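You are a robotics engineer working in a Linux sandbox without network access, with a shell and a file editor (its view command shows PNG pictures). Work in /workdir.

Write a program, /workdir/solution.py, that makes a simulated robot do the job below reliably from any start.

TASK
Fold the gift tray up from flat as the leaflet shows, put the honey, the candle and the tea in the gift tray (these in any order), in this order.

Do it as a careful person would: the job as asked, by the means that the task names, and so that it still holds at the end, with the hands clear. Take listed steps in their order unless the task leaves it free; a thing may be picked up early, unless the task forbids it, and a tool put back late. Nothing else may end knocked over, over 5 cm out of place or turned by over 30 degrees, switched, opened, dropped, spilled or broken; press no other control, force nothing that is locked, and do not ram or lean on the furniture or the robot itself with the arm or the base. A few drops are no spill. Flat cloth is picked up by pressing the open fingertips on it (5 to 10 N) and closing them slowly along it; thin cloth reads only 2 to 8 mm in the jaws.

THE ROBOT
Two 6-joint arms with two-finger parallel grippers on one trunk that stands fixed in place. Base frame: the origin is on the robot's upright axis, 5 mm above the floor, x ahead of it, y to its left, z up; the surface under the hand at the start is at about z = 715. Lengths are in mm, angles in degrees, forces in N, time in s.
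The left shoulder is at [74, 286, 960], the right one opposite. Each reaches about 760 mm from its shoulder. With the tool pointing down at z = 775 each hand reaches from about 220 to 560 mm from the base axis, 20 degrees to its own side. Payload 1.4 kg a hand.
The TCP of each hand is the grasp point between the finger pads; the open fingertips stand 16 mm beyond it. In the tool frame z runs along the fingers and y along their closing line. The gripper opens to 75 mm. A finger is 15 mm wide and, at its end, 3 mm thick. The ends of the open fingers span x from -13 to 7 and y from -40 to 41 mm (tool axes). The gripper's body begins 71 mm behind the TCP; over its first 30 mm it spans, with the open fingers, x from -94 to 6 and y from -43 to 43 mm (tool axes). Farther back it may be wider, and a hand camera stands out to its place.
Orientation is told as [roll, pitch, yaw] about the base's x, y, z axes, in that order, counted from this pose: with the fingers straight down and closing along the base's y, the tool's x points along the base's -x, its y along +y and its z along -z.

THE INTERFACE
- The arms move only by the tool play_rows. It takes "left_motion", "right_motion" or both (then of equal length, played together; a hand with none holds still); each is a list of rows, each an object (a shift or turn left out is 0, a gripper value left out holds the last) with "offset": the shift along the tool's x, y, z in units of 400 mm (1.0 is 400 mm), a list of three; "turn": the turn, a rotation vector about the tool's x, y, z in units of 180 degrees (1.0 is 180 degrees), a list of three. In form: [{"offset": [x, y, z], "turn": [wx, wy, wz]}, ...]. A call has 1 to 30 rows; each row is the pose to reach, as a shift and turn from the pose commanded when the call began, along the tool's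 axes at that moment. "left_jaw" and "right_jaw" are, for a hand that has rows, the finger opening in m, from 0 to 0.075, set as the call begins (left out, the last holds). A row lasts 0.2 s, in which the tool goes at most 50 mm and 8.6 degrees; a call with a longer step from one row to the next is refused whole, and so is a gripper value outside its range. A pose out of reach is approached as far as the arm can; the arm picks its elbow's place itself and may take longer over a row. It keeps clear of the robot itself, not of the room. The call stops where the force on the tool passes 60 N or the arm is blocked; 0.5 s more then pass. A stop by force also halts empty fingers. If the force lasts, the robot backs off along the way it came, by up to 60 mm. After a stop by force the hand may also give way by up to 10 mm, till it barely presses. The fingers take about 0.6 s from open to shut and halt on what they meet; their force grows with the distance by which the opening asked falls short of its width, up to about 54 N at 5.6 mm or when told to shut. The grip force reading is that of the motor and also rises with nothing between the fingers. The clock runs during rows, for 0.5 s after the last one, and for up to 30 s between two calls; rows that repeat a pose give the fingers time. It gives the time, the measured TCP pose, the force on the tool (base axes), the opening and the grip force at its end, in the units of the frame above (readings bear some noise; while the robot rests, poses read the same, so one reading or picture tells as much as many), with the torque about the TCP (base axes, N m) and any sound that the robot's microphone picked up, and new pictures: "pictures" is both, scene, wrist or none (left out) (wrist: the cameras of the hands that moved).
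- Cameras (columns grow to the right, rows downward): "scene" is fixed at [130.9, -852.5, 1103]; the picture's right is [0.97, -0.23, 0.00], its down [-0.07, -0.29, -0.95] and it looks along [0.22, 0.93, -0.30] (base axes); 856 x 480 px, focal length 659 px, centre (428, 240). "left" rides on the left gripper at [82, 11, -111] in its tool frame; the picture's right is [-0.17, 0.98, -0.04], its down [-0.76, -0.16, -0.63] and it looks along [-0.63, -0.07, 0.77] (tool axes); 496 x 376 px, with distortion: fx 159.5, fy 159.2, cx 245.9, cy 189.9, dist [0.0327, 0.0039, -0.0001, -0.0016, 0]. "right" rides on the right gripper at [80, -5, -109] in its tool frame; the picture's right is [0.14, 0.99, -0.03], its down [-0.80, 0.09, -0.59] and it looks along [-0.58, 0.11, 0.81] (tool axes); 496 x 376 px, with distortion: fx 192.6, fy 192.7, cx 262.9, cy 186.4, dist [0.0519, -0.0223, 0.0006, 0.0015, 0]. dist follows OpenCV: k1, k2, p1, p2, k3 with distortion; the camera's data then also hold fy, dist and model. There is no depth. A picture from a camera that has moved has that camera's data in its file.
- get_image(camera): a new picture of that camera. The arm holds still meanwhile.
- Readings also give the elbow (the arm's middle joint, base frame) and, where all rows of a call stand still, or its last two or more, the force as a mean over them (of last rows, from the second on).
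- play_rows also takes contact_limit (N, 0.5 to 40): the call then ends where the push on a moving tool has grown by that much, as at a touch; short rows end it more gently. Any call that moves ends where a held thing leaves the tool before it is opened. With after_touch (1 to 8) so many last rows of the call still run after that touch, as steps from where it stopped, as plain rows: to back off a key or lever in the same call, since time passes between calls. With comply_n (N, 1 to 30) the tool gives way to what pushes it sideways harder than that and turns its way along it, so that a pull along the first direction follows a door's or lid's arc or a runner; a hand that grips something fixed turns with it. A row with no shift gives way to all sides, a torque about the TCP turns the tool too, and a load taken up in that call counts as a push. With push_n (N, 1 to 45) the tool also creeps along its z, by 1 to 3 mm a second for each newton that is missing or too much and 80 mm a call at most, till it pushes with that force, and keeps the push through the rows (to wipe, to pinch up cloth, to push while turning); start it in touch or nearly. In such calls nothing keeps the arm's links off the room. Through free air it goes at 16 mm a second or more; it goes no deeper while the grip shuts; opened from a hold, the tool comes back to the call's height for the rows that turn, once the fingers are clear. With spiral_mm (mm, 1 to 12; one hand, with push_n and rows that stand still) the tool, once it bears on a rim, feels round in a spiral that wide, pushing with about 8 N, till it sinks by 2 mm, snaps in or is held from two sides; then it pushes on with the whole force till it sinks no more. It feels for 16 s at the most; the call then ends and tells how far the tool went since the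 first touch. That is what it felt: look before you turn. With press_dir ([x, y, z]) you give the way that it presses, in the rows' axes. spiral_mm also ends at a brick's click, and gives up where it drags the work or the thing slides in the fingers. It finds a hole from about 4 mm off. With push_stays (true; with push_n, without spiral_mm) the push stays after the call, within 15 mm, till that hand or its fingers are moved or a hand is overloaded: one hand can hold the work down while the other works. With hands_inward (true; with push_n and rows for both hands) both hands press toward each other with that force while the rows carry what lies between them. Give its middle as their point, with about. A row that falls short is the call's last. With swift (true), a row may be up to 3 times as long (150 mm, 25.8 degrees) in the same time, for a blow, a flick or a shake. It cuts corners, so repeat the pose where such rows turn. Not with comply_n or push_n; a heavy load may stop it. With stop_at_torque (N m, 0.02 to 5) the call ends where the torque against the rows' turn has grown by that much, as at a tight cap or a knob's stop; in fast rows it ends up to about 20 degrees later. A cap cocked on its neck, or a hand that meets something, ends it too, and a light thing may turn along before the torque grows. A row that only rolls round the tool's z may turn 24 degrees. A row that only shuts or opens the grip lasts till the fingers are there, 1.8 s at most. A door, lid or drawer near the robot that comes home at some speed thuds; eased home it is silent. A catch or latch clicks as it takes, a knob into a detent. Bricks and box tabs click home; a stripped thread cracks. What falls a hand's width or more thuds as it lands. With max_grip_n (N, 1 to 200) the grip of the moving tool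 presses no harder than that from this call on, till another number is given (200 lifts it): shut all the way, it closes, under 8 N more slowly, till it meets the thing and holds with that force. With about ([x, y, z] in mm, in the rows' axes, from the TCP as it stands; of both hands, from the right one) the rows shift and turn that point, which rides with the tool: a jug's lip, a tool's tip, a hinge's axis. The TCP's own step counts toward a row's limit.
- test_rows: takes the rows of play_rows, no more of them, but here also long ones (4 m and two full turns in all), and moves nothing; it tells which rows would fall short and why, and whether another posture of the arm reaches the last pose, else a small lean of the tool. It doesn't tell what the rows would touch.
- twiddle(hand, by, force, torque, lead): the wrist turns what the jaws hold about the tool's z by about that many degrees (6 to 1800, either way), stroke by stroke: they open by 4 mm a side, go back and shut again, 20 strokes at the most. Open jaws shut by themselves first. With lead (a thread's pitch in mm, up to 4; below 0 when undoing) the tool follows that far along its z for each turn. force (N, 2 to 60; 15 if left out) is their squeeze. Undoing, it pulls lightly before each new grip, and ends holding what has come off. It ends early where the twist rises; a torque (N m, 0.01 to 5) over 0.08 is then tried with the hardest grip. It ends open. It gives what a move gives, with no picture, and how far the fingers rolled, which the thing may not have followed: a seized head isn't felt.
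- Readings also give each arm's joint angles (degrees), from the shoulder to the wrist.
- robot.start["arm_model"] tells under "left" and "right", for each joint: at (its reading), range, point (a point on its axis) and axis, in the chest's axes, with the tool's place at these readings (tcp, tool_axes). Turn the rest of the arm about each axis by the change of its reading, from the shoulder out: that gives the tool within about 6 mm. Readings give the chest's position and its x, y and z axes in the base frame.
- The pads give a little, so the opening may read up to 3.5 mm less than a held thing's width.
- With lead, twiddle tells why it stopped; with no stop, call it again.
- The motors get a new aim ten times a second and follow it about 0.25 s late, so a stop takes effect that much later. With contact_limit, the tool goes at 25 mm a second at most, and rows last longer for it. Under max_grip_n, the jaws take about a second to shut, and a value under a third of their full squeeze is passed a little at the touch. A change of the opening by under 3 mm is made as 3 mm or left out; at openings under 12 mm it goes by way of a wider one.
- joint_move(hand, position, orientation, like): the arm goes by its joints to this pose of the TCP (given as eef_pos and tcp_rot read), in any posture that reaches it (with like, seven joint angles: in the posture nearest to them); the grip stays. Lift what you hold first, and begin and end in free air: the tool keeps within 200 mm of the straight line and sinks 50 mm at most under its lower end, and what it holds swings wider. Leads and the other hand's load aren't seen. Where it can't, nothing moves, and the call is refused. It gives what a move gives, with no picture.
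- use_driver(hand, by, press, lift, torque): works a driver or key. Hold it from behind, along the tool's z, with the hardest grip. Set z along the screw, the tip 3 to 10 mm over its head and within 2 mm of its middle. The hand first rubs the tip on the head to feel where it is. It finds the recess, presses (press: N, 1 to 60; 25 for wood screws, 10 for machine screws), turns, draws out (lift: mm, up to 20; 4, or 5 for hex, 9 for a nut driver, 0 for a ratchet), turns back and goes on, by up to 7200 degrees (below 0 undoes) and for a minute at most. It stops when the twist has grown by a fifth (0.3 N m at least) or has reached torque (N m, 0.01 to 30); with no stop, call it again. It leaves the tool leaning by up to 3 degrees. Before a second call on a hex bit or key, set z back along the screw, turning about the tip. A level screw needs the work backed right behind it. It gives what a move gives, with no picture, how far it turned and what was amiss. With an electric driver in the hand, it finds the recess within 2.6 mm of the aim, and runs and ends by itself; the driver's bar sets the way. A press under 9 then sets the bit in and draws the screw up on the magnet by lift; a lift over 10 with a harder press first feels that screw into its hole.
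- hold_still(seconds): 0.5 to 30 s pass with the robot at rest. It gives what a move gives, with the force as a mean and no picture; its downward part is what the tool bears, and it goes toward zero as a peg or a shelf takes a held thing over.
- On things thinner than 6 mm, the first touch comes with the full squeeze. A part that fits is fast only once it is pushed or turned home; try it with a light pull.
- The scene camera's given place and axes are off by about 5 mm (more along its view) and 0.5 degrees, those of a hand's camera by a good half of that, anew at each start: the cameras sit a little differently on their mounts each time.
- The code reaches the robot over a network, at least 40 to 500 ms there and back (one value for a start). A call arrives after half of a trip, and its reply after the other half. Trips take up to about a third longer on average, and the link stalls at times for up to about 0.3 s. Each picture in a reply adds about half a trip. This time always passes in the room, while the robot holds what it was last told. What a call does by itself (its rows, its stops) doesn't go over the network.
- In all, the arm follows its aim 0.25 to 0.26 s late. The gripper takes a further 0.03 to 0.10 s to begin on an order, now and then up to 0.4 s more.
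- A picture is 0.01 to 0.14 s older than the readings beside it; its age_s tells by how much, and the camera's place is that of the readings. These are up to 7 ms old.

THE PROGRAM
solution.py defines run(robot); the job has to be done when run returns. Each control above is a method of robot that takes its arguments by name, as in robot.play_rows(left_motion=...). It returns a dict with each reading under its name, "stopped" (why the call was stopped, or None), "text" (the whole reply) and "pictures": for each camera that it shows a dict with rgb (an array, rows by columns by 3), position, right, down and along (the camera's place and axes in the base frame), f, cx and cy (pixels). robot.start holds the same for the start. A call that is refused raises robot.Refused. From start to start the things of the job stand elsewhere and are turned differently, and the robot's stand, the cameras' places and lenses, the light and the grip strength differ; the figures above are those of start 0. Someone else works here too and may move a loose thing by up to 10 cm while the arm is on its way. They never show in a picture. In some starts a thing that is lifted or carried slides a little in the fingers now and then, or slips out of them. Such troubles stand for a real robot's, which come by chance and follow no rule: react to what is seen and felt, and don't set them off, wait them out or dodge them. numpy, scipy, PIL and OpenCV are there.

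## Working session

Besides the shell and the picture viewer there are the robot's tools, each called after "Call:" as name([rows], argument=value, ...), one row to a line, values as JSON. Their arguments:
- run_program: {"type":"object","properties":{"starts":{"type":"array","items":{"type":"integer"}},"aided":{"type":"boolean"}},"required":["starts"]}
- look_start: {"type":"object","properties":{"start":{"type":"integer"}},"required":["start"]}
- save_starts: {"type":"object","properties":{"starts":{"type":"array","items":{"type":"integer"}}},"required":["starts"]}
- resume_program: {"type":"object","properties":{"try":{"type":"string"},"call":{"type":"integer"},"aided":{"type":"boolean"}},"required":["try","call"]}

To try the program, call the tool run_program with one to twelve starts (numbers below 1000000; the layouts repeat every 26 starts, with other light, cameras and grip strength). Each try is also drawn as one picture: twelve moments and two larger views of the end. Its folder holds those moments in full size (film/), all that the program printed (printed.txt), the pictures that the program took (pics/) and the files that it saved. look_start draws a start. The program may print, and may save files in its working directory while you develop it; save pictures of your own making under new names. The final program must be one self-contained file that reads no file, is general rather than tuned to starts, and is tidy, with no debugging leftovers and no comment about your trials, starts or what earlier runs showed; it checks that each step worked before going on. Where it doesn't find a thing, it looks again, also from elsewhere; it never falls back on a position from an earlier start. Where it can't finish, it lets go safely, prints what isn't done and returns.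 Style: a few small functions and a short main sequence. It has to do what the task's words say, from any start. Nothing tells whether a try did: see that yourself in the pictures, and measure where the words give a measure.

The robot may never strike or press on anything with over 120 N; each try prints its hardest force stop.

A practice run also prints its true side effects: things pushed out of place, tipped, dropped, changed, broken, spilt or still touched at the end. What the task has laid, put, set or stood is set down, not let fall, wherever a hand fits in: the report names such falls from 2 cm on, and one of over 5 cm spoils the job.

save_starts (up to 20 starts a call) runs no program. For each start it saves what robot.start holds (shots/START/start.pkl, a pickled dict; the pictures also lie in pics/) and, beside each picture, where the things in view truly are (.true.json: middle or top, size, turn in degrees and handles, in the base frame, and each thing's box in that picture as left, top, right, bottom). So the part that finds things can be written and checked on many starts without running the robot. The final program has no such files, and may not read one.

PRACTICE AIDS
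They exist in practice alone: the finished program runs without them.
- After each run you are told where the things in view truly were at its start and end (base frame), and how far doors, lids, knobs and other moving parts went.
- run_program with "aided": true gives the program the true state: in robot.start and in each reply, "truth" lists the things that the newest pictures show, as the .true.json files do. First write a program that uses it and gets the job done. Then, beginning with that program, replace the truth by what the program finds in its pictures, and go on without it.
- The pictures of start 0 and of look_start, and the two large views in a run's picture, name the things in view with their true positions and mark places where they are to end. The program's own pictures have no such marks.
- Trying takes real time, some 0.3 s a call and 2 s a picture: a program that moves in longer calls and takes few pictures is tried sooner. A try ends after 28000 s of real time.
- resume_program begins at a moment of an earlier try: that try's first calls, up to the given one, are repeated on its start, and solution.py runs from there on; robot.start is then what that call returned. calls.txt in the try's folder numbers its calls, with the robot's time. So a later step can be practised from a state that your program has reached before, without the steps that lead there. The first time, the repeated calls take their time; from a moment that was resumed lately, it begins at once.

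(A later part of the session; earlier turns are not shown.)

```bash
cd /workdir && cat src/2_arm.py src/5_bench.py src/5_look.py
```

```text
# ---------------------------------------------------------------- the arms

JOINTS = [0, 1, 3, 4, 5, 6]
STIFFNESS = np.radians([80e3, 80e3, 80e3, 10e3, 10e3, 10e3])  # of the motors, N mm a degree
FLEX = np.array([0.12, 0.11, 0.09, 0.1, 0.37, 0.45]) / 1000  # beyond the motors, degrees a N mm
MOST_GIVE = 170
TIP = pose((1, 0, 16))
# Balls that fill a finger (x, z, radius) and the palm, wrist and camera (x, y, z, radius), from the fingertips.
FINGER = np.array([(4, -2, 2), (3, -14, 2.5), (3, -28, 3.3), (0, -42, 6), (-3, -56, 9), (-6, -70, 12), (-5, -2, 2),
                   (-15, -14, 2.5), (-26, -28, 3.3), (-36, -42, 5), (-50, -56, 6), (-70, -68, 7), (-88, -74, 7)])
PALM = np.array([(x, y, -92, 12) for x in (-85, -58, -32, -5) for y in (-31, 0, 31)]
                + [(-45, 0, z, 31) for z in (-130, -158, -186)] + [(50, 0, -118, 10), (95, 0, -132, 22)])


def forward(side, q):
    """The TCP's pose, the joints' axes and a point on each of them."""
    links = [((60, 300 * side, 960), (0, 0, -side)), ((20.1, 0, 0), (0, 1, 0)), ((0, 0, 264), (0, 1, 0)),
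             ((-60, 0, 245), (0, 1, 0)), ((0, 0, 74.4), (-side, 0, 0)), ((0, 0, 0), (0, 0, -side))]
    T, axes, points = np.eye(4), [], []
    for (offset, axis), angle in zip(links, q - np.array([0, 0, 0, 0, 90, 0])):
        T = T @ pose(offset, np.multiply(axis, angle))
        axes.append(T[:3, :3] @ axis)
        points.append(T[:3, 3])
    return T @ pose((44, 0, 166)), np.array(axes), np.array(points)


def inverse(side, T):
    """The joint angles for a pose of the TCP; out of reach, the elbow comes out straight."""
    wrist = apply(T, (-44, 0, -166)) - (60, 300 * side, 960)
    R = pose(turn=(0, 0, -bearing(wrist))) @ T
    pitch = bearing((R[2, 2], R[0, 2])) % 360
    r, z = norm(wrist[:2]) - 20.1 - 74.4 * sin(pitch), wrist[2] - 74.4 * cos(pitch)
    upper, fore = 264, np.hypot(60, 245)
    bend = np.degrees(np.arccos(np.clip((r * r + z * z - upper ** 2 - fore ** 2) / (2 * upper * fore), -1, 1)))
    shoulder = bearing((z, r)) - bearing((upper + fore * cos(bend), fore * sin(bend)))
    elbow = bend + bearing((245, 60))
    return np.array([-side * bearing(wrist), shoulder, elbow, pitch - shoulder - elbow,
                     90 + side * bearing((norm(R[1, :2]), R[1, 2])), -side * bearing((R[1, 1], R[1, 0]))])


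def fingers(width):
    x, z, r = FINGER.T
    return np.vstack([np.c_[x, side * (width / 2 + r), z, r] for side in (1, -1)])


class Key:
    """A pose on a stroke, with the opening there and the push (force, moment) that the fingertips exert.

    jaw is the opening asked for, if less than width. With rest=0 the move flows on into the next key.
    load is the item in the jaws, placed from the fingertips; they keep their hold on it.
    A spare key is left out once the stroke has clicked.
    """

    def __init__(self, T, width=0, push=(0, 0, 0), jaw=None, grip=200, rest=1, speed=60, exact=False, load=None,
                 spare=False):
        self.T, self.width, self.push, self.load = T, width, np.r_[push, 0.0, 0.0, 0.0][:6], load
        self.jaw, self.grip = width if jaw is None else jaw, grip
        self.rest, self.speed, self.exact, self.spare = rest, speed, exact, spare


class Arm:
    """One soft arm: takes true fingertip poses and allows for its joints' errors, sag and friction."""

    def __init__(self, robot, name, pair):
        self.robot, self.name, self.pair = robot, name, pair
        self.side = 1 if name == "left" else -1
        self.foot = pose((60, 300 * self.side, 920))
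        self.limits = np.array(robot.start["arm_model"][name]["range"])[JOINTS]
        self.limits[2, 0] = 25
        self.error = np.zeros(18)  # of the joints' zeros, the foot's pose and the camera's pose
        self.clicks, self.adrift = 0, True
        self.note(robot.start)
        self.take_up()
        self.mount = inv(self.reading @ TIP) @ camera_pose(robot.start["pictures"][name])

    def note(self, reply):
        turn = Rotation.from_euler("xyz", reply[self.name + "_tcp_rot"], degrees=True).as_rotvec()
        self.reading = pose(reply[self.name + "_eef_pos"], np.degrees(turn)) @ hand((0, 0, 0), 0)
        self.q = inverse(self.side, self.reading)
        self.width, self.squeeze = reply[self.name + "_gripper_width"], reply[self.name + "_gripper_force"]
        self.reply = reply

    def take_up(self):
        """Take the pose that is read for the one commanded."""
        self.sent, self.goal, self.motor = self.reading, self.q, self.q
        self.sense, self.trim, self.push = np.zeros(6), np.zeros(6), np.zeros(6)

    def anchor(self):
        """Command the pose that is read, so that later rows start from a known pose."""
        reply = self.robot.joint_move(hand=self.name, position=self.reply[self.name + "_eef_pos"],
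                                      orientation=self.reply[self.name + "_tcp_rot"],
                                      like=self.reply[self.name + "_joint angles"])
        self.take_up()
        self.note(reply)
        self.adrift = False

    def let_go(self, height):
        """Stop pushing, open unless shut and rise straight to this height, from wherever a stop has left the hand."""
        width = max(self.width + 16, 64) * (self.width > 1)
        for rise in (0, 1):
            self.anchor()
            with suppress(Setback):
                T = self.target()
                self.follow([Key(raised(T, rise * max(0, height - T[2, 3])), width)])
        self.anchor()

    def torque(self, q, push, point=TIP):
        """The joints' torques for a push, cut down where the arm would give so far that it counts as blocked."""
        T, axes, points = forward(self.side, q)
        levers = np.cross(axes, (T @ point)[:3, 3] - points)
        torque = levers @ push[:3] + axes @ push[3:]
        return torque * MOST_GIVE / max(MOST_GIVE, norm(np.radians(torque / STIFFNESS) @ levers))

    def sag(self, q):
        return FLEX * self.torque(q, np.array([0, 0, -15, 0, 0, 0]), pose((-35, 0, -130)))

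    def stance(self, error):
        return self.foot @ twist(error[6:12]) @ inv(self.foot)

    def tip(self, q, error=None):
        """Where the fingertips truly are when the joints read q."""
        error = self.error if error is None else error
        return self.stance(error) @ forward(self.side, q + error[:6] + self.sag(q))[0] @ TIP

    def eye(self, q, error):
        return self.tip(q, error) @ self.mount @ twist(error[12:])

    def posture(self, T):
        """The true joint angles with the fingertips at T."""
        return inverse(self.side, inv(self.stance(self.error)) @ T @ inv(TIP))

    def joints(self, T):
        q = self.posture(T) - self.error[:6]
        return q - self.sag(q)

    def strained(self, key):
        """Where the fingertips would go if nothing bore the key's push."""
        q = self.joints(key.T)
        return self.tip(q + self.torque(q, key.push) * (FLEX + 1 / STIFFNESS))

    def margin(self, T):
        q = self.posture(T) - self.error[:6]
        return min((q - self.limits[:, 0]).min(), (self.limits[:, 1] - q).min())

    def target(self):
        return self.tip(self.goal)

    def here(self):
        return self.tip(self.q - FLEX * self.torque(self.q, self.push))

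    def bears_on(self, T):
        return self.push.any() and steps(self.target(), T, 15, 8) == 1

    def balls(self, T, width, load=None):
        """Balls that fill the fingers, palm, wrist, camera, wrist motor and forearm, in that order, and the load."""
        _, axes, points = forward(self.side, self.posture(T))
        body = np.vstack([fingers(width), PALM])
        body[:, :3] = apply(T, body[:, :3])
        motor = [(*(points[4] + self.side * axes[4] * s), r) for s, r in ((40, 31), (72, 36))]
        forearm = [(*p, 38) for p in np.linspace(points[3], points[2], 6)]
        return np.vstack([body, motor, forearm] + [(*p, 0) for p in (apply(T, load.corners()) if load else [])])

    def command(self, q, push):
        """The TCP pose to ask for, so that the joints come to rest at q under this push."""
        torque = self.torque(q, push)
        motor = q + FLEX * torque
        self.sense = np.clip(self.sense + (motor - self.motor) / 0.1, -1, 1)
        self.goal, self.push, self.motor = q, push, motor
        points = forward(self.side, q)[2]
        friction = np.array([0.4, norm((points[4] - points[1])[:2]) / 300, 0.8, 0.7, 0.62, 0.62])
        aim = motor + self.sense * friction + self.trim + torque / STIFFNESS
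        aim += np.array([0, -0.5, 1, -0.5, 0, 0]) * max(0, self.limits[2, 0] + 1 - aim[2])  # short of reach, not aside
        return forward(self.side, np.clip(aim, *(self.limits + (1, -1)).T))[0]

    def play(self, track, key=None):
        """Go through a list of (joint angles, push), one row or more for each, with the jaws set as for key."""
        poses = [self.sent]
        for q, push in track:
            A, B = poses[-1], self.command(q, push)
            n = steps(A, B, 48, 8.3)
            poses += [blend(A, B, (i + 1) / n) for i in range(n)]
        for i in range(1, len(poses), 30):
            shifts = inv(self.sent) @ np.array(poses[i:i + 30])
            call = {self.name + "_motion": [{"offset": (T[:3, 3] / 400).tolist(), "turn": (rotvec(T) / 180).tolist()}
                                            for T in shifts]}
            if key and not key.load:
                call.update({self.name + "_jaw": float(np.clip(key.jaw, 0, 75)) / 1000, "max_grip_n": key.grip})
            self.note(self.robot.play_rows(**call))
            self.sent = poses[i:i + 30][-1]
            self.clicks += self.reply["text"].count("click")
            if self.reply["stopped"] or "out of reach" in self.reply["text"]:
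                return self.halted(track, key)

    def halted(self, track, key):
        """A stop has halted both arms on this track; go on only if it was card that slid off a pad."""
        for arm in self.pair:
            arm.note(self.reply)
            arm.take_up()
            arm.adrift = True
        if "held thing" not in self.reply["text"] or not key or key.load:
            raise Setback(self.reply["stopped"] or "the %s arm fell short of a pose" % self.name)
        self.play(track[1 + np.argmin([norm(q - self.q) for q, _ in track]):], key)

    def follow(self, keys):
        """Move through the keys in straight lines."""
        track, T, push, clicks = [], self.target(), self.push, self.clicks
        for key in keys:
            if key.spare and self.clicks > clicks and self.squeeze < 8:
                continue
            presses = key.push[2] < -20 <= push[2] or key.jaw < key.width
            if presses and (self.here() - self.target())[2, 3] > 14:
                self.adrift = True
                raise Setback("the %s hand is held up above the place where it is to press" % self.name)
            n = steps(T, key.T, key.speed / 5, min(key.speed / 12, 7))
            for i in range(1, n + key.rest + 1):
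                share = min(1, i / min(3, n + key.rest))
                track.append((self.joints(blend(T, key.T, min(1, i / n))), push + share * (key.push - push)))
            T, push = key.T, key.push
            if key.rest:
                self.play(track, key)
                track = []
            if key.exact:
                self.settle()

    def close_on(self, width, force):
        """Close step by step on a thing about this wide till the grip passes force; one go would crush a carton.

        The jaws make no move under 3 mm, so for a light grip they gain a millimetre at a time by opening in between.
        """
        for _ in range(40):
            for change in (3, -4) if force < 5 and self.width < width + 10 else (-3,):
                self.play([(self.goal, self.push)], Key(self.target(), self.width + change))
            if self.squeeze > force:
                return
            if self.width < width - 12:
                break
        self.adrift = True
        raise Setback("there is nothing between the fingers")

    def holds(self):
        """Whether a thing is in the jaws; a light grip takes a few readings, or closing a little, to tell."""
        for key in (None, None, Key(self.target(), self.width - 3)):
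            if self.squeeze < 0.55:
                self.play([(self.goal, self.push)], key)
        return self.squeeze > 0.55

    def settle(self):
        """Work off what friction has left between the goal and the reading."""
        for _ in range(3):
            if distance(self.here(), self.target()) > 1.2:
                miss = self.motor - self.q
                short = miss * self.sense > 0
                self.trim = np.clip(self.trim + np.where(short, miss, 0), -1, 1)
                self.sense = np.where(~short & (np.abs(miss) > 0.1), 0.8 * np.sign(miss), self.sense)
                self.play([(self.goal, self.push)] * 2)


# ---------------------------------------------------------------- the workplace

CUBE = np.array(list(product((1, -1), repeat=3)))
TIGHT = 0.25  # a clearance under this is worth some trouble to avoid


def rest_pose(arm):
    return hand((290, 345 * arm.side, 930), 0)


def towards_foot(arm, T, lean):
    """A lean of the wrist towards the arm's own foot, which lengthens the reach."""
    way = (arm.foot - T)[:2, 3]
    return lean * way / norm(way)


class Bench:
    """The robot and what it knows of the things on the table."""

    def __init__(self, robot):
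        self.robot, self.arms = robot, []
        self.arms += [Arm(robot, name, self.arms) for name in ENDS]
        self.tray, self.things = Tray(pose((380, 0, 720))), {}
        self.tabs = {end + " outer": 0 for end in ENDS}  # how many have clicked into their slots
        self.astray = {}  # items that are no longer where they were last seen
        self.vague = set(GRIPS)  # items that have been seen from afar only
        self.unseen = None  # the arm and panel of a stroke whose outcome has not been looked at
        self.failed = []  # (arm, stroke) that have not worked
        self.brink = None  # an upright plane behind which there surely is table

    def other(self, arm):
        return self.arms[arm is self.arms[0]]

    def clearance(self, arm, keys, tray, skip, rival):
        """How safely the arm passes these keys: 0 is barely, 1 is with ease. skip names what it may touch."""
        first = -1 if keys[-1].push.any() else 0  # a holding hand is in place before the other one comes
        aims = [(arm.strained(key), key.width) for key in keys[first:] if key.push.any()]
        score = min([arm.margin(key.T) for key in keys] + [arm.margin(T) + 5 for T, _ in aims]) / 8
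        if score < 0:
            return score - 5
        passed = [arm.balls(key.T, key.width, key.load) for key in keys]
        A, B = np.vstack(passed[first:] + [arm.balls(*aim) for aim in aims]), np.vstack(passed)
        scores = [1, score, (TRUNK.gap(A) - 12) / 20, ((B[:, 2] - B[:, 3])[B[:, 3] > 4].min() - tray.T[2, 3]) / 8,
                  ((cdist(A[:, :3], rival[:, :3]) - A[:, 3:] - rival[:, 3]).min() - 10) / 20]
        scores += [(thing.gap(B) - 2) / (30 if name in self.vague else 15)
                   for name, thing in self.things.items() if name not in skip]
        if any(key.load for key in keys):  # a load, whose balls have no radius, tips if it so much as grazes a rim
            scores += [panel.gap(B[B[:, 3] == 0]) / 14 for panel in tray.solids(skip)]
        return min(scores + [(panel.gap(B) + 3) / 8 for panel in tray.solids(skip)])

    def choose(self, options, tray, skip=(), rival=None):
        """The best of (cost, arm, stroke) as (clearance, arm, stroke); a stroke gives the keys for a tray.

        The other arm is taken to be at rest unless rival gives its balls.
        """
        best, choice = -np.inf, None
        resting = {self.other(arm): arm.balls(rest_pose(arm), 0) for arm in self.arms}
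        for cost, arm, stroke in sorted(options, key=lambda option: option[0]):
            if 1 - cost <= best:
                break
            clearance = self.clearance(arm, stroke(tray), tray, skip, resting[arm] if rival is None else rival)
            failures = sum(a is arm and s.func is stroke.func and str(s.args) == str(stroke.args)
                           for a, s in self.failed)
            merit = clearance - cost - 0.3 * (clearance < TIGHT) - (clearance < 0) - 0.3 * min(failures, 3)
            if merit > best:
                best, choice = merit, (clearance, arm, stroke)
        return choice

    def travel(self, arm, key, skip=()):
        """Go to the key by the joints, by a higher way if the straight one is tight."""
        def track(*stops):
            path = []
            for a, b in zip(stops, stops[1:]):
                n = 1 + int(np.abs((b - a) / (3.5, 3.5, 4, 4, 4, 6)).max())
                path += list(np.linspace(a, b, n + 1)[1:])
            return path[:-1] + [end + share * (([start] + path)[-2] - end) for share in (0.4, 0.1, 0, 0)]

        def higher(q, angle):
            return np.clip(q + (0, -angle, 0, angle, 0, 0), arm.limits[:, 0] + 5, arm.limits[:, 1] - 5)

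        def ease(path):
            keys = [Key(arm.tip(q), key.width, load=key.load) for q in path]
            return self.clearance(arm, keys, self.tray, skip, rival)

        start, end, other = arm.goal, arm.joints(key.T), self.other(arm)
        rival, home = other.balls(other.target(), other.width), arm.joints(rest_pose(arm))
        routes = [track(start, end)] + [track(start, higher(start, a), *via, higher(end, a), end)
                                        for via in ([], [home]) for a in (8, 16, 26)]
        enough = min(0.8, ease([start, end]) - 0.1)
        route = next((r for r in routes if ease(r) >= enough), None) or max(routes, key=ease)
        arm.trim = np.zeros(6)
        arm.play([(q, np.zeros(6)) for q in route], key)

    def release(self, arm):
        """Take the hand off the tray if it is holding it down."""
        if arm.push.any():
            self.send_home(self.other(arm))
            arm.follow([Key(arm.target()), Key(raised(arm.target(), 90), speed=100)])

    def send_home(self, arm):
        if steps(arm.target(), rest_pose(arm), 20, 10) > 1:
            self.travel(arm, Key(rest_pose(arm), arm.width * (arm.width > 1)))

    def park(self, arm):
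        self.release(arm)
        self.send_home(arm)

    def recover(self):
        """After a stop: let go, rise clear and take up a known pose again, the working hand before the holding one."""
        for arm in sorted(self.arms, key=lambda arm: arm not in (self.unseen or ())) * 2:
            if arm.adrift or self.unseen and not arm.push.any() and arm.here()[2, 3] < self.tray.T[2, 3] + 70:
                arm.let_go(self.tray.T[2, 3] + 110)

    def view(self, camera, near=None, load=None):
        """What a camera sees now, with the hands and their load masked."""
        picture = self.robot.get_image(camera=camera)["pictures"][camera]
        T, covers = camera_pose(picture), [TRUNK.corners()]
        for arm in self.arms:
            B = arm.balls(arm.here(), arm.width, load if arm.name == camera else None)
            P = B[:, None, :3] + (1.1 * B[:, None, 3:] + 1.5) * (CUBE @ arm.here()[:3, :3].T)
            parts = np.split(P, (13, 26, 38, 41, 43, 45, 51))
            if arm.name == camera:
                T = arm.eye(arm.q, arm.error)
                del parts[4]
            covers += [np.vstack(part) for part in parts if len(part)]
        return View(picture, T, covers, self.tops(near))

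    def tops(self, near=None):
        """Where the table is to be expected: round the tray, or round the item near."""
        if near:
            return [Solid(pose((*near.T[:2, 3], self.tray.T[2, 3])), (0, 0, 0), 130).corners()]
        return [Solid(self.tray.T, (140, 290, 0)).corners()]

    def tray_evidence(self, view):
        bodies = [thing.corners() for thing in self.things.values()]
        return Evidence(view, view.red, bodies, bodies, ramp(blur(view.yellow + view.green, 3), 0.5, 0.7))

    def hover(self, arm, point, height, heading=0, lean=(0, 0)):
        """Bring the arm's camera over a point, as nearly as it can at this height, heading and lean."""
        def stroke(turn, tilt, extra, _):
            T = hand(point, heading + turn, lean + towards_foot(arm, pose(point), tilt))
            return [Key(raised(pose((*towards_foot(arm, T, 2.5 * tilt), 0)) @ T, height + extra))]

        other = self.other(arm)
        options = [(abs(turn) / 150 + tilt / 80 + extra / 250, arm, partial(stroke, turn, tilt, extra))
                   for turn, tilt, extra in product((0, 25, -25, 50, -50), (0, 10, 20, 30, 45), (0, 40, 90))]
        self.release(arm)
        clearance, _, best = self.choose(options, self.tray, (), other.balls(other.target(), other.width))
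        if clearance < 0:
            raise Setback("there is no room for the %s hand to look" % arm.name)
        self.travel(arm, best(self.tray)[0])


# ---------------------------------------------------------------- looking

# Where the left hand looks at the blank from (x, y, height, heading, lean); the right one mirrors it.
STATIONS = [(0, 150, 190, 0, 0, 0), (-20, 230, 150, 50, 0, 10), (40, 110, 115, 0, -15, 25),
            (-30, 140, 115, -45, 0, -15), (-20, 110, 115, -90, 25, 0), (30, 50, 115, -90, -30, 10),
            (20, 60, 110, -10, 0, 0)]
ERROR_SPREAD = np.r_[[3] * 6, 3, 3, 3, 1, 1, 1, 2.5, 2.5, 6, 0.4, 0.4, 0.4]
ROUGH = (40, 40, 25, 5, 5, 15)


def sight_blank(bench, view, reach, swivel):
    """The flat blank as this view alone places it, or None."""
    evidence = bench.tray_evidence(view)
    tray = fit_tray(evidence, seek_tray(evidence, bench.tray, reach, swivel), ROUGH, {}, (8, 4, 2))
    tray = best_tray(evidence, [Tray(tray.T, facing=facing) for facing in (1, -1)], 2)
    tray = fit_tray(evidence, tray, ROUGH, {}, (1,))
    fits = tray_misfit(evidence, tray) < 0.06 and view.shows(tray.rim()).mean() > 0.2
    return tray if fits else None


def calibrate(bench, sights):
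    """Solve for both arms' errors and the blank's pose from (arm, joints, view, blank as seen)."""
    def errors(x, arm):
        return x[:18] if arm is bench.arms[0] else x[18:36]

    def placed(x):
        return pose(x[36:39], (0, 0, x[39]))

    def miss(x):
        misses = [view.pixels(apply(inv(arm.eye(q, errors(x, arm))) @ placed(x), P)) - uv
                  for arm, q, view, P, uv in marks]
        return np.r_[x[:36] * 2 / np.tile(ERROR_SPREAD, 2), np.vstack(misses).ravel()]

    marks, rim = [], Tray(np.eye(4)).rim()[::9]
    for arm, q, view, seen in sights:
        P = rim[view.shows(apply(view.T @ seen, rim)) > 0.5]
        marks.append((arm, q, view, P, view.pixels(apply(seen, P))))
    guess = np.r_[bench.arms[0].error, bench.arms[1].error, bench.tray.T[:3, 3], bearing(bench.tray.T[:3, 0])]
    result = least_squares(miss, guess, max_nfev=12)
    for arm in bench.arms:
        arm.error = errors(result.x, arm)
    bench.tray = bench.tray.moved(placed(result.x))
    for _, _, view, seen in sights:
        view.T = bench.tray.T @ inv(seen)
    return np.sqrt(np.mean(result.fun ** 2))


def find_blank(bench):
    """Find the blank and the leaflet roughly, from the first pictures or else from higher up."""
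    for camera, spot in [("left", None), ("scene", None), ("right", None), ("left", 100), ("right", -100)]:
        if spot:
            arm = bench.arms[camera == "right"]
            bench.park(bench.other(arm))
            bench.hover(arm, (340, spot, 720), 220)
        view = bench.view(camera)
        tray = sight_blank(bench, view, 210, 60)
        if tray:
            bench.tray = tray.moved(level(tray.T))
            view.T = bench.tray.T @ inv(tray.T) @ view.T
            view.sort_colours(bench.tops())
            bench.things["leaflet"] = find_leaflet([view, bench.view("scene")], bench.tray)
            return
    raise Setback("the flat tray is not in sight")


def survey(bench):
    """Look at the blank from all stations: this gives the arms' errors and where everything stands."""
    bench.things.clear()
    find_blank(bench)
    sights, facings = [], []
    for arm in bench.arms:
        bench.park(bench.other(arm))
        for x, y, height, heading, *lean in STATIONS:
            spot = bench.tray.T[:3, 3] + (x, y * arm.side, 0)
            bench.hover(arm, spot, height, heading * arm.side, np.multiply(lean, (1, arm.side)))
            view = bench.view(arm.name)
            tray = sight_blank(bench, view, 30, 0)
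            if tray:
                sights.append((arm, arm.q, view, inv(view.T) @ tray.T))
                facings.append(tray.facing)
                calibrate(bench, sights)
        if sum(sight[0] is arm for sight in sights) < 4 or calibrate(bench, sights) > 3:
            raise Setback("the views of the flat tray do not agree")
    bench.tray.facing = 1 if sum(facings) > 0 else -1
    views = [sight[2] for sight in sights] + [bench.view("scene")]
    bench.things["leaflet"] = find_leaflet(views, bench.tray)
    find_items(bench, views)
    ahead = level(bench.things["leaflet"].T)[:3, 0]
    on_table = np.vstack([bench.tray.rim()] + [thing.corners() for thing in bench.things.values()])
    bench.brink = np.r_[ahead, -(on_table @ ahead).min()]


def find_items(bench, views):
    """Find each item roughly, then again with its neighbours known. The candle is the plainer and slimmer jar."""
    def waxiness(jar):
        return plainness(views, jar) * jar.half[2] / jar.radius

    for limit, (name, model) in product((0.3, 0.12), (("tea", CARTON), ("candle", JAR), ("honey", JAR))):
        bench.things.pop(name, None)
        bench.things[name] = search(bench, model, views, limit)
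    jars = bench.things["honey"], bench.things["candle"]
    bench.things["honey"], bench.things["candle"] = sorted(jars, key=waxiness)


def search(bench, model, views, limit=0.15):
    """Find an item in these views, looking from more places as long as it is missing."""
    for (x, y, heading), side in product(((330, 480, 10), (480, 280, 0), (330, 330, 40), (400, 20, 40)), (1, -1)):
        item = find_item(views, model, list(bench.things.values()), bench.tray, limit)
        if item:
            return item
        arm = bench.arms[side < 0]
        bench.park(bench.other(arm))
        bench.hover(arm, np.array([x, y * side, bench.tray.T[2, 3]]), 170, heading * side)
        views.append(bench.view(arm.name))
    raise Setback("an item is not in sight")


def track(bench, arm, worked=None, load=None):
    """Refit the tray to what the hand's camera sees now; worked names a panel that has been moved."""
    evidence = bench.tray_evidence(bench.view(arm.name, load=load))
    for reach in (0, 30, 120):
        tray = seek_tray(evidence, bench.tray, reach, reach // 4)
        for _ in range(2 if worked else 0):
            tray = fit_tray(evidence, seek_creases(evidence, tray, worked), (15, 15, 1, 0.3, 0.3, 6), {}, (4,))
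        creases = {name: 8 if worked and name in family(worked) else 3
                   for name, angle in tray.angles.items() if angle % 90 or name == worked and name in WALLS}
        tray = fit_tray(evidence, tray, (15, 15, 1.5, 0.5, 0.5, 6), creases, (4, 2, 1))
        if tray_misfit(evidence, tray) < 0.08 + 0.08 * bool(bench.astray and not load):
            bench.tray = tray.moved(level(tray.T)).bent({n: max(0, tray.angles[n]) for n in PANELS if "ear" not in n})
            return
    raise Setback("the tray does not look as expected")


def inspect(bench, arm, worked=None):
    """Look at the tray from above, over the panel that has been worked on, and from higher up if need be."""
    tray = bench.tray
    spot = apply(inv(tray.T), tray.hinge(worked)[:3, 3]) * (0.5, 0.8, 0) if worked else (0, 30 * arm.side, 0)
    for height, turn in ((130, 0), (180, 30), (180, -30)):
        bench.hover(arm, apply(tray.T, spot), height, bearing(tray.T[:3, 0]) + turn)
        with suppress(Setback):
            return track(bench, arm, worked)
        bench.park(bench.other(arm))
    raise Setback("the tray does not look as expected")
```

```bash
cd /workdir && cat src/6_strokes.py src/7_fold.py
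```

```text
# ---------------------------------------------------------------- strokes

def astride(H, x, y, z, roll, width, heading, tilt):
    """The hand closing across the crease H, its inner fingertip at (x, y, z), rolled inwards about the crease."""
    return H @ pose((x, y, z), (0, roll, 0)) @ hand((-width / 2, 0, abs(tilt) / 10), heading, (0, tilt))


def land(T, width, force, height=90, aside=(0, 0, 0)):
    """Come down on T, from a little aside, and bear on it."""
    above = pose(aside) @ T
    return [Key(raised(above, height), width), Key(raised(above, 40), width, rest=0, speed=80),
            Key(raised(above, 9), width, rest=0, speed=80), Key(raised(T, 7), width, exact=True),
            Key(raised(T, -2), width, speed=25), Key(raised(T, -2), width, -4 * UP),
            Key(raised(T, -2), width, -force * UP, rest=2)]


def hold_stroke(spot, tray):
    """Bear on the base at one end and brace it against the hand that works at the other."""
    keys = land(tray.T @ spot, 0, 32)
    return keys + [Key(keys[-1].T, 0, keys[-1].push[:3] - 3 * np.sign(spot[1, 3]) * tray.T[:3, 1])]


def drag_stroke(route, spot, heading, tilt, tray):
    """Bear on the base and drag the tray along the route; this shifts it but cannot turn it."""
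    grip, way = hand((0, spot, 3), heading, (tilt, 0)), (route[-1] - tray.T)[:3, 3]
    slide = [Key(T @ grip, 0, 1.8 * way / norm(way) - 7 * UP, rest=0) for T in route]
    return land(tray.T @ grip, 0, 6) + slide + [Key(slide[-1].T, rest=3), Key(raised(slide[-1].T, 90), speed=100)]


def wall_stroke(name, spot, heading, tilt, roll, tray):
    """Pin the base with one finger, press the wall's edge with the other and roll the wall up with the hand.

    A flat wall needs a firm grip; the base is then pinned close to the crease, which catches the finger if it slides.
    """
    H, angle, length = tray.hinge(name), tray.angles[name], 53.5
    out, up, flat = length * cos(angle), length * sin(angle), angle < 10
    inset, force = 2.5 if flat else min(50, 72 - out), 32
    shut = dict(jaw=max(13, inset * cos(roll) + 3 - inset * sin(roll) * np.tan(np.radians(75 - roll))),
                grip=34 if flat else 12)

    def at(a, width, z=-0.5):
        return astride(H, inset, spot, z, a, width, heading, tilt)

    def pinned(a, width, share=1, **how):
        """share moves the load from the outer finger (-1) to the inner one (1)."""
        moment = force * width * cos(a) / 2 - np.interp(width, (20, 70), (250, 60))
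        return Key(at(a, width), width, np.r_[-force * UP, H[:3, 1] * share * moment], speed=18, **how)

    def span(a):
        rise = np.clip((up + inset * sin(a)) / length, 0, 0.75)
        return min(out + inset, length * np.sqrt(1 - rise ** 2) + inset * cos(a))

    if flat:
        keys = land(at(-3, 63, 1.5), 63, force, 80) + [pinned(-3, 54, -0.2)]
    else:
        keys = land(at(-3, 75, 1.5), 75, force, 80, H[:3, 0] * min(0, 62 - out - inset))
    keys += [pinned(-3, span(0), 0.7, rest=3, **shut), pinned(1, span(0), rest=3 * flat, **shut)]
    keys += [pinned(a, span(a), rest=8 * (a == roll), **shut) for a in range(8, roll + 1, 8)]
    keys += [Key(at(a, 75), 75, -10 * UP, rest=a == 0) for a in (roll, roll / 2, 0)]
    return keys + [Key(keys[-1].T, 75), Key(raised(keys[-1].T, 80), 75, speed=100)]


def crease_stroke(name, spot, heading, tilt, roll, tray):
    """Press a wall far over with one finger, till the other meets the base, so that it springs back to upright."""
    H, span = tray.hinge(name), 13.5 / sin(roll)

    def key(angle, radius, lean=roll, width=span, force=0, height=0, **how):
        x, _, z = apply(pose(turn=(0, angle, 0)), (-radius, 0, -1.5)) + apply(pose(turn=(0, lean, 0)), (width, 0, 0))
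        push = 3.5 * bool(force) * H[:3, 0] - force * UP
        return Key(astride(H, x, spot, z + height, lean, width, heading, tilt), width, push, **how)

    come = [key(40, 50, 0, 65, height=58), key(40, 50, 0, 65), key(80, 35, 12)]
    press = [key(105, 36, force=1), key(118, 39, force=4), key(130, 40, force=8), key(142, 40, force=15),
             key(155, 40, force=32, rest=20, speed=18), key(150, 40, force=8), key(120, 38)]
    return come + press + come[::-1]


def grip_stroke(name, route, spot, heading, tilt, tray):
    """Take a standing wall by its faces and move the tray along the route with it."""
    def at(T, angle, radius=37):
        wall = T @ PANELS[name].hinge @ pose(turn=(0, angle, 0))
        return wall @ pose((-radius, spot, 0), (0, -90, 0)) @ hand((0, 0, 0), heading, (0, tilt))

    angle, shut = min(90, tray.angles[name] + 5), dict(jaw=0, grip=18)
    first, last = at(tray.T, angle), at(route[-1], angle)
    keys = [Key(at(tray.T, angle, 100), 45), Key(first, 45, exact=True), Key(first, 3, rest=3, **shut)]
    keys += [Key(at(T, angle), 3, rest=0, **shut) for T in route] + [Key(last, 3, **shut)]
    return keys + [Key(last, 50), Key(raised(last, -8), 30), Key(raised(last, 32), 30), Key(raised(last, 32), rest=2)]


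def ear_stroke(name, heading, swivel, lean, tray):
    """Sweep an ear far round its crease with the shut fingers, so that it springs back to square."""
    H, angle, up = tray.hinge(name), tray.angles[name], np.sign(PANELS[name].corners[0, 1])
    low = fingers(0)[fingers(0)[:, 2] > -30]

    def at(a, off=0):
        s = (a + 25) / 181
        T = tray.T @ hand((0, 0, 0), heading + up * swivel * s, lean + 12 * s * (H[:3, 2] @ tray.T[:3, :2]))
        E = H @ pose(turn=(0, a, 0))
        bulge = (low[:, :3] @ T[:3, :3].T @ E[:3, 2] + low[:, 3]).max()
        T[:3, 3] = apply(E, (-48, up * np.interp(a, (0, 65, 90, 150), (12, 26, 24, 14)), -1.5 - off - bulge))
        return T

    keys = [Key(raised(at(angle, 10), 70)), Key(at(angle, 10))]
    keys += [Key(at(a), rest=10 * (a == 156)) for a in np.linspace(angle, 156, 9)]
    return keys + [Key(at(115), rest=0), Key(at(78)), Key(raised(at(78), 65))]


def nudge_stroke(outer, spot, heading, tilt, roll, tray):
    """Slide the shut fingers along the table against the far edge of a flat end flap and curl it up by friction."""
    H, flat = tray.hinge(outer), tray.bent(dict.fromkeys(family(outer), 0))

    def at(a, off=0, z=0):
        E = flat.bent(dict(zip(family(outer), a * np.array([0.2, 0.4, 0.4])))).frame(family(outer)[-1])
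        edge = apply(inv(H) @ E, (-52.2 - off, 0, 0))
        return astride(H, edge[0], spot, edge[2] + z, min(roll, 24 - a / 2.5), 5, heading, tilt)

    def push(a):
        """Hard and flat at first, so that the edge does not slip off the finger."""
        return (H @ pose(turn=(0, a * min(1, a / 36), 0)))[:3, :3] @ (max(8, 14 - a / 6), 0, 0.8 + a / 30)

    keys = [Key(at(0, 7, 90)), Key(at(0, 7, 45), rest=0), Key(at(0, 7, 6), exact=True),
            Key(at(0, 7, -2), push=-3 * UP, speed=25), Key(at(0, 0, -2), push=H[:3, :3] @ (13, 0, -3), rest=2)]
    keys += [Key(at(a), push=push(a), rest=7 * (a == 84), speed=25 if a < 30 else 40) for a in range(12, 85, 12)]
    return keys + [Key(at(84, 25)), Key(at(0, 30, 110), rest=3)]


def hoist_stroke(outer, heading, tilt, roll, tray):
    """Take the upright far half of an end flap by its faces and draw the near half up with it."""
    H, start = tray.hinge(outer), np.clip(tray.curl(outer) - 90, -25, roll)
    spot = apply(inv(H) @ tray.frame(family(outer)[-1]), (-26, 0, 0))

    def key(share, width, back=0, force=0, **how):
        angle, lean = np.array([tray.angles[outer], start]) * (1 - share) + np.array([95, roll]) * share
        x, _, z = spot if share == 0 else (30 * sin(lean) - 55 * cos(angle), 0, 30 * cos(lean) + 55 * sin(angle))
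        T = astride(H, x, 0, z, lean, 0, heading, tilt) @ pose((0, 0, -back))
        return Key(T, width, H[:3, :3] @ (force * sin(angle), 0, force * cos(angle)), **how)

    keys = [key(0, 45, 60), key(0, 45, exact=True), key(0, 3, rest=3, jaw=0, grip=18)]
    keys += [key(share, 3, 0, 3, rest=8 * (share == 1), jaw=0, grip=18) for share in (0.2, 0.4, 0.6, 0.8, 1)]
    return keys + [key(0.55, 3, jaw=0, grip=18), key(0.55, 45), key(0.55, 45, 45)]


def prop_stroke(name, spot, heading, tilt, tray):
    """Pin the base with one finger and with the other draw a wall that has come to lean outwards back to upright."""
    def at(width, force=0, height=0, **how):
        T = astride(tray.hinge(name), 18, spot, 1.5 + height, 9, width, heading, tilt)
        return Key(T, width, -force * UP, **how)

    keys = land(at(62).T, 62, 10, 80) + [at(width, 10, -2) for width in (52, 42, 34)]
    return keys + [at(25, 10, -2, jaw=22, grip=4, rest=3), at(36, 10, -2), at(36), at(50, height=10), at(50, height=80)]


# Rows of the strokes astride an end: x, z, roll, width, inward push, downward push.
TUCK = [(37, 40, -12, 46), (36, 20, 0, 42), (25, 12, 0, 28), (27, 10, 16, 39)]
WRING = [(23, 11, 16, 34), (18, 12, 8, 25), (10, 13, 0, 12), (9, 12, 8, 15, 0, 5), (9, 12, 14, 20, 0, 9),
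         (9, 12, 18, 23, 0, 10), (9, 12, 18, 23)]


def end_keys(H, heading, tilt, rounds):
    """Keys from rounds of (rows, rows of a wring, grip); the rounds after the first are spare.

    A wring rolls the shut jaws inwards, which draws the inner wall down till its tabs snap into their slots.
    """
    def key(x, z, roll, width=0, inward=0, down=0, **how):
        T = astride(H, x, 0, z, roll, width, heading, tilt)
        return Key(T, width, inward * H[:3, 0] - down * UP, exact=z == 4, **how)

    keys = []
    for i, (rows, wring, grip) in enumerate(rounds):
        keys += [key(*row, spare=i > 0) for row in rows]
        keys += [key(*row, jaw=0, grip=grip, rest=2, spare=i > 0) for row in wring]
        keys += [key(15, wring[-1][1] + 1, 6, 28, spare=i > 0)]
    return keys + [key(41, 15, 0, 75), key(41, 90, 0, 75)]


def end_stroke(outer, heading, tilt, lean, tray):
    """Scoop a lifted end flap upright, pushing close to its top crease; bend it over the ears, tuck it in, wring it."""
    scoop = [(-122, 85, -12), (-122, 45, -12), (-122, 4, -12), (-102, 5, -20), (-82, 26, -lean),
             (-60, 12, -lean, 0, 2.5, 0.5), (-52, 28, -lean, 0, 2.2, 1.2), (-36, 46, -28, 15, 1.2, 1.2),
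             (-20, 57, -28, 30, 2, 0.5), (0, 63, -28, 45, 3)]
    over = [(11, 74, -28, 54), (24, 70, -26, 54), (33, 56, -20, 45)]
    return end_keys(tray.hinge(outer), heading, tilt, [(scoop + over + TUCK, WRING, 28), ([], WRING[2:], 45)])


def force_stroke(outer, heading, tilt, lean, roll, height, tray):
    """Raise an end that has sprung open again and press its top down; wring it hard near the top, then low down."""
    scoop = [(-100, 85, -12), (-100, 45, -12), (-100, 4, -12), (-72, 6, -lean), (-50, 6, -lean), (-42, 20, -45),
             (-31, 34, -50)]
    over = [(-13, 55, -50, 55), (4, 76, -50, 55), (28, 74, -44, 48), (29, 66, -50, 48, 4)]
    press = [(20, 50, -50, width, 11, down) for width, down in ((27, 6), (27, 20), (27, 35), (21, 35), (21, 12))]
    tuck = [(21, 54, -50, 36, 3), (24, 42, -25, 29, 2), (19, height, 0, 27)]
    wring = [(9, height, a, 10 + a / 3, 0, 0.9 * a) for a in np.linspace(0, roll, 5)] + [(9, height, roll, 16, 0, 9)]
    return end_keys(tray.hinge(outer), heading, tilt, [(scoop + over + press + tuck, wring, 200), (TUCK, WRING, 45)])


def seat_stroke(outer, heading, tilt, tray):
    """Press on the top of a shut end, so that its tabs go right home."""
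    T = tray.hinge(outer) @ hand((6, 0, 56), heading, (0, tilt))
    return land(T, 0, 27, 60) + [Key(raised(T, -2), push=-27 * UP, rest=8), Key(T), Key(raised(T, 60))]


# ---------------------------------------------------------------- plans: lists of (clearance, arm, stroke)

TILTS = (0, 10, -10, 20, -20)
SPOTS = (0, 35, -35, 70, -70)


def plan_wall(bench, name, tray):
    variants = product(bench.arms, SPOTS, (90, -90), TILTS[:1 if tray.angles[name] < 5 else 5], (40, 32))
    options = [(abs(spot) / 600 + abs(tilt) / 50 - roll / 30, arm,
                partial(wall_stroke, name, spot, heading, tilt, roll)) for arm, spot, heading, tilt, roll in variants]
    return [bench.choose(options, tray, family(name))]


def with_holder(bench, arm, options, tray, skip, swing=()):
    """Have the other arm hold the base down at its own end, clear of the working arm and of the balls in swing."""
    holder = bench.other(arm)
    places = product(((0, 0), (0, -12), (20, -24), (-25, 0)), ((62, 0), (62, 12), (55, 24)), range(-90, 61, 30))
    spots = [hand((x, y * holder.side, 3 + np.hypot(back, lean) / 7), heading * holder.side, (back, lean * holder.side))
             for (x, back), (y, lean), heading in places]
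    holds = [(2 * norm(T[:2, 2]) + abs(apply(T, (-22, 0, -55))[0]) / 80 - 0.6 * holder.bears_on(tray.T @ T),
              holder, partial(hold_stroke, T)) for T in spots]
    spot = min(spots, key=lambda T: apply(T, (-45, 0, -180)) @ (0.3, -holder.side, 0))  # the one most out of the way
    for _ in range(2):
        job = bench.choose(options, tray, skip, holder.balls(tray.T @ spot, 0))
        swept = [arm.balls(key.T, key.width) for key in job[2](tray)]
        hold = bench.choose(holds, tray, (), np.vstack([*swept, *swing]))
        spot = hold[2].args[0]
        if job[0] > 0.7:
            break
    return [hold, job]


def plan_crease(bench, name, tray):
    def plan(arm):
        own = arm.side * PANELS[name].hinge[1, 1]
        options = [(spot / 300 + abs(tilt) / 50 - roll / 60, arm,
                    partial(crease_stroke, name, own * spot, heading, tilt, roll))
                   for spot, heading, tilt, roll in product((45, 65, 85), (90, -90), TILTS, (22, 16))]
        return with_holder(bench, arm, options, tray, family(name), swing)

    edge = np.linspace((-53.5, -100, 0), (-53.5, 100, 0), 21)
    swing = [(*p, -8) for a in range(95, 156, 12) for p in apply(tray.bent({name: a}).frame(name), edge)]
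    return max(map(plan, bench.arms), key=ease)


def plan_ear(bench, name, tray):
    end, wall, _ = name.split()
    arm, sense = bench.arms[end == "right"], np.sign(PANELS[name].corners[0, 1])
    leans = [(0, 0)] + [(size, way) for size in (12, 24) for way in range(0, 360, 45)]
    options = []
    for heading, swivel, (size, way) in product(arm.side * np.arange(0, 136, 15), (0, 45), leans):
        angles = np.array([0, 30, 156, 156])
        askew = heading + sense * (swivel * angles / 156 - angles) - (0 if wall == "front" else 180)
        leading = np.maximum(0, cos(askew) - 0.15).sum()  # the fingers' sloping side should trail
        options.append((size / 100 + swivel / 600 + leading / 4, arm,
                        partial(ear_stroke, name, heading, swivel, size * np.array([cos(way), sin(way)]))))
    return with_holder(bench, arm, options, tray, [name])


def plan_nudge(bench, outer, tray):
    arm = bench.arms["right" in outer]
    options = [(abs(spot) / 200 + abs(tilt) / 25 - roll / 20, arm,
                partial(nudge_stroke, outer, spot, heading, tilt, roll))
               for spot, heading, tilt, roll in product((0, 10, -10), (90, -90), TILTS, (8, 0))]
    return with_holder(bench, arm, options, tray, family(outer))


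def plan_hoist(bench, outer, tray):
    arm = bench.arms["right" in outer]
    options = [(abs(tilt) / 50 - roll / 60, arm, partial(hoist_stroke, outer, heading, tilt, roll))
               for heading, tilt, roll in product((90, -90), TILTS, (20, 10, 0))]
    return with_holder(bench, arm, options, tray, family(outer))


def plan_prop(bench, name, tray):
    options = [(abs(tilt) / 50 + abs(spot) / 300, arm, partial(prop_stroke, name, spot, heading, tilt))
               for arm, spot, heading, tilt in product(bench.arms, SPOTS[:3], (90, -90), TILTS)]
    return [bench.choose(options, tray, [name])]


def plan_end(bench, outer, tray):
    arm, variants = bench.arms["right" in outer], list(product((90, -90), TILTS, (42, 35, 28)))
    if tray.curl(outer) < 68 and tray.angles[outer] < 20:
        options = [(abs(tilt) / 50 - lean / 40, arm, partial(end_stroke, outer, heading, tilt, lean))
                   for heading, tilt, lean in variants]
    else:
        height = (39, 43, 36, 46)[sum(stroke.func is force_stroke for _, stroke in bench.failed) % 4]
        options = [(abs(tilt) / 50 - lean / 40 - roll / 16, arm,
                    partial(force_stroke, outer, heading, tilt, lean, roll, height))
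                   for (heading, tilt, lean), roll in product(variants, (24, 18))]
    return with_holder(bench, arm, options, tray, [name for name in PANELS if arm.name in name])


def plan_seat(bench, outer, tray):
    options = [(abs(tilt) / 50 + abs(turn) / 100, arm, partial(seat_stroke, outer, heading + turn, tilt))
               for arm, heading, turn, tilt in product(bench.arms, (0, 180), (0, 25, -25), TILTS[:3])]
    return [bench.choose(options, tray, PANELS)]


def plan_move(bench, route, tray):
    """Move the tray by a standing wall, or else by dragging it."""
    if tray.standing():
        options = [(abs(spot) / 600 + abs(tilt) / 70, arm, partial(grip_stroke, wall, route, spot, heading, tilt))
                   for wall, arm, spot, heading, tilt in product(tray.standing(), bench.arms, SPOTS, (90, -90), TILTS)]
        return [bench.choose(options, tray, PANELS)]
    options = [(abs(spot) / 200 + abs(tilt) / 60, arm, partial(drag_stroke, route, spot, heading, tilt))
               for arm, spot, heading, tilt in product(bench.arms, (0, 40, -40), range(-90, 91, 30), (0, -15, -30))]
    return [bench.choose(options, tray)]


def ease(plan):
    return min(clearance for clearance, _, _ in plan)


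def awkwardness(T):
    """How far a pose of the tray is from the one that both arms reach best."""
    return norm(((T[0, 3] - 385) / 40, T[1, 3] / 150, bearing(T[:3, 0]) / 14))


def routes(bench):
    """Ways to unlike poses on which the tray touches nothing and stays on the table, the handiest first."""
    tray = bench.tray
    rim, body = (apply(inv(tray.T), tray.rim(names)) for names in (PANELS, WALLS))

    def room(T):
        balls = np.c_[apply(T, rim * (1, 1, 0.4)), np.zeros(len(rim))]
        on_table = (apply(T, body) @ bench.brink[:3]).min() + bench.brink[3]
        return np.array([thing.gap(balls) for thing in bench.things.values()] + [on_table + 18])

    moves = sorted(product((-15, 0, 15), (-20, 0, 20), (-6, 0, 6) if tray.standing() else (0,)), key=np.count_nonzero)
    found, seen = [((0, 0, 0), [tray.T], np.minimum(room(tray.T) - 2, 18))], {(0, 0, 0)}
    for (x, y, a), route, needed in found:
        for cell in [(x + dx, y + dy, a + da) for dx, dy, da in moves]:
            if cell not in seen and abs(cell[0]) <= 135 and abs(cell[1]) <= 180 and abs(cell[2]) <= 54:
                seen.add(cell)
                T = pose((*cell[:2], 0)) @ tray.T @ pose(turn=(0, 0, cell[2]))
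                gaps = room(T)
                if (gaps >= needed).all():
                    found.append((cell, route + [T], np.maximum(needed, np.minimum(gaps - 4, 12))))
    given = []
    for cell, route, _ in sorted(found, key=lambda f: awkwardness(f[1][-1]) + norm(f[0][:2]) / 150):
        if all((np.abs(np.subtract(cell, other)) > (20, 25, 7)).any() for other in given):
            given.append(cell)
            yield route


# ---------------------------------------------------------------- folding

def make(bench, arm, stroke):
    """Go to a stroke's start, look at the tray from there and make the stroke."""
    planned = bench.tray.T
    bench.release(arm)
    bench.travel(arm, stroke(bench.tray)[0])
    track(bench, arm)
    if steps(planned, bench.tray.T, 22, 7) > 1:
        raise Setback("the tray has moved")
    keys = stroke(bench.tray)
    bench.failed.append((arm, stroke))
    arm.follow(keys)
    bench.failed.pop()
    for _ in range(3):
        if arm.width > 1 and not keys[-1].width:  # the card clings to a pad: set it down again
            arm.follow(keys[-5:])


def perform(bench, plan, worked=None):
    """Carry out a plan, the other hand holding the tray or at rest, and look at the result."""
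    if ease(plan) < 0:
        raise Setback("there is no room for the hands")
    _, arm, stroke = plan[-1]
    other, bench.unseen, before = bench.other(arm), (arm, worked), bench.tray.curl(worked)
    if len(plan) == 1:
        bench.park(other)
    elif not other.bears_on(plan[0][2](bench.tray)[-1].T):
        bench.park(arm)
        make(bench, other, plan[0][2])
    make(bench, arm, stroke)
    (track if stroke.func in (nudge_stroke, prop_stroke) else inspect)(bench, arm, worked)
    bench.unseen = None
    if worked and bench.tray.curl(worked) < before + 4:
        bench.failed.append((arm, stroke))


def take_stock(bench):
    """Free the hands after a stop, and see what a stroke that broke off has done."""
    bench.recover()
    if bench.unseen:
        (arm, worked), bench.unseen = bench.unseen, None
        bench.park(arm)
        bench.park(bench.other(arm))
        inspect(bench, arm, worked)


def centre(bench):
    """Move the tray to where both arms reach it best."""
    for route in islice(routes(bench), 4):
        if awkwardness(route[-1]) < awkwardness(bench.tray.T) - 0.6:
            plan = plan_move(bench, route, bench.tray)
            if ease(plan) > 0.2:
                return perform(bench, plan)


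def plan_room(bench, planner, now):
    """A move of the tray after which a plan comes out with more ease than now, or None."""
    best, choice = max(0, now + 0.15), None
    for route in islice(routes(bench), 80 if now < 0 else 25):
        score = ease(planner(bench.tray.moved(route[-1])))
        if score > best:
            move = plan_move(bench, route, bench.tray)
            if ease(move) > 0:
                best, choice = score, move
        if best > 0.55:
            break
    return choice


def work(bench, planner, name):
    """Work on a panel, moving the tray first if the hands lack room."""
    planner = partial(planner, bench, name)
    plan = planner(bench.tray)
    move = plan_room(bench, planner, ease(plan)) if ease(plan) < TIGHT else None
    if move:
        perform(bench, move)
        plan = planner(bench.tray)
    perform(bench, plan, name)


def repeat(bench, step, done, tries, what):
    """Do step until done() tells that it has worked."""
    for _ in range(tries):
        try:
            take_stock(bench)
            if done():
                return
            step()
        except (Setback, bench.robot.Refused) as trouble:
            print("Trying again to %s: %s" % (what, trouble))
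    if not done():
        raise GivenUp(what)


def attempt(bench, step, *args):
    """Try a step that helps, but that the job can do without."""
    for _ in range(2):
        with suppress(Setback, bench.robot.Refused):
            take_stock(bench)
            return step(bench, *args)


def fold(bench, planner, name, wanted, least, tries):
    """Work on a panel till it stays at the angle wanted; with each try a little less will do, down to least."""
    demands = iter(np.linspace(wanted, least, tries + 1))
    repeat(bench, partial(work, bench, planner, name), lambda: bench.tray.angles[name] >= next(demands), tries,
           "fold the " + name)


def open_ends(bench):
    """An end is shut once its two tabs have clicked and it stays upright."""
    for outer, tabs in bench.tabs.items():
        if bench.tray.angles[outer] < 72:
            bench.tabs[outer] = 0
        elif tabs >= 2:
            bench.tray = bench.tray.bent({name: 90 for name in PANELS if name.startswith(outer.split()[0])})
    return [outer for outer, tabs in bench.tabs.items() if tabs < 2]


def close_end(bench, turns):
    """Lift an end flap and roll it over. The ends take turns, since a shut end holds the walls up for the other."""
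    def lifted():
        return bench.tray.rim(family(outer))[:, 2].max() > bench.tray.T[2, 3] + 17

    def clicks():
        return sum(arm.clicks for arm in bench.arms)

    outer = next(outer for outer in turns if outer in open_ends(bench))
    for wall in WALLS if len(open_ends(bench)) == 2 else ():  # the ears of a leaning wall stand in the flap's way
        plan = plan_prop(bench, wall, bench.tray)
        if ease(plan) > 0:
            perform(bench, plan)
    if not lifted():
        work(bench, plan_nudge, outer)
    if bench.tray.angles[outer] < 15 and bench.tray.curl(outer) > 68:
        work(bench, plan_hoist, outer)
    if lifted():
        before = clicks()
        try:
            work(bench, plan_end, outer)
            if clicks() < before + 2 and bench.tray.angles[outer] > 72:
                work(bench, plan_seat, outer)
            bench.tabs[outer] += 0.7  # staying upright after three rounds counts as much as the two clicks
        finally:
            bench.tabs[outer] += clicks() - before


def seat_end(bench, outer):
    perform(bench, plan_seat(bench, outer, bench.tray))


def fold_tray(bench):
    """As the leaflet shows: the long walls up, their ears in, each end flap up, over and down into its slots."""
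    for wall in sorted(WALLS, key=lambda wall: -ease(plan_wall(bench, wall, bench.tray))):
        fold(bench, plan_wall, wall, 56, 52, 12)
        attempt(bench, centre)
    for wall in WALLS:
        fold(bench, plan_crease, wall, 87, 78, 5)
    for ear in (name for name in PANELS if "ear" in name):
        fold(bench, plan_ear, ear, 70, 60, 5)
    turns = cycle(list(bench.tabs))
    repeat(bench, partial(close_end, bench, turns), lambda: not open_ends(bench), 14, "close both ends")
    bench.tray = bench.tray.bent(dict.fromkeys(PANELS, 90))
    attempt(bench, centre)
    for outer in bench.tabs:
        attempt(bench, seat_end, outer)
```

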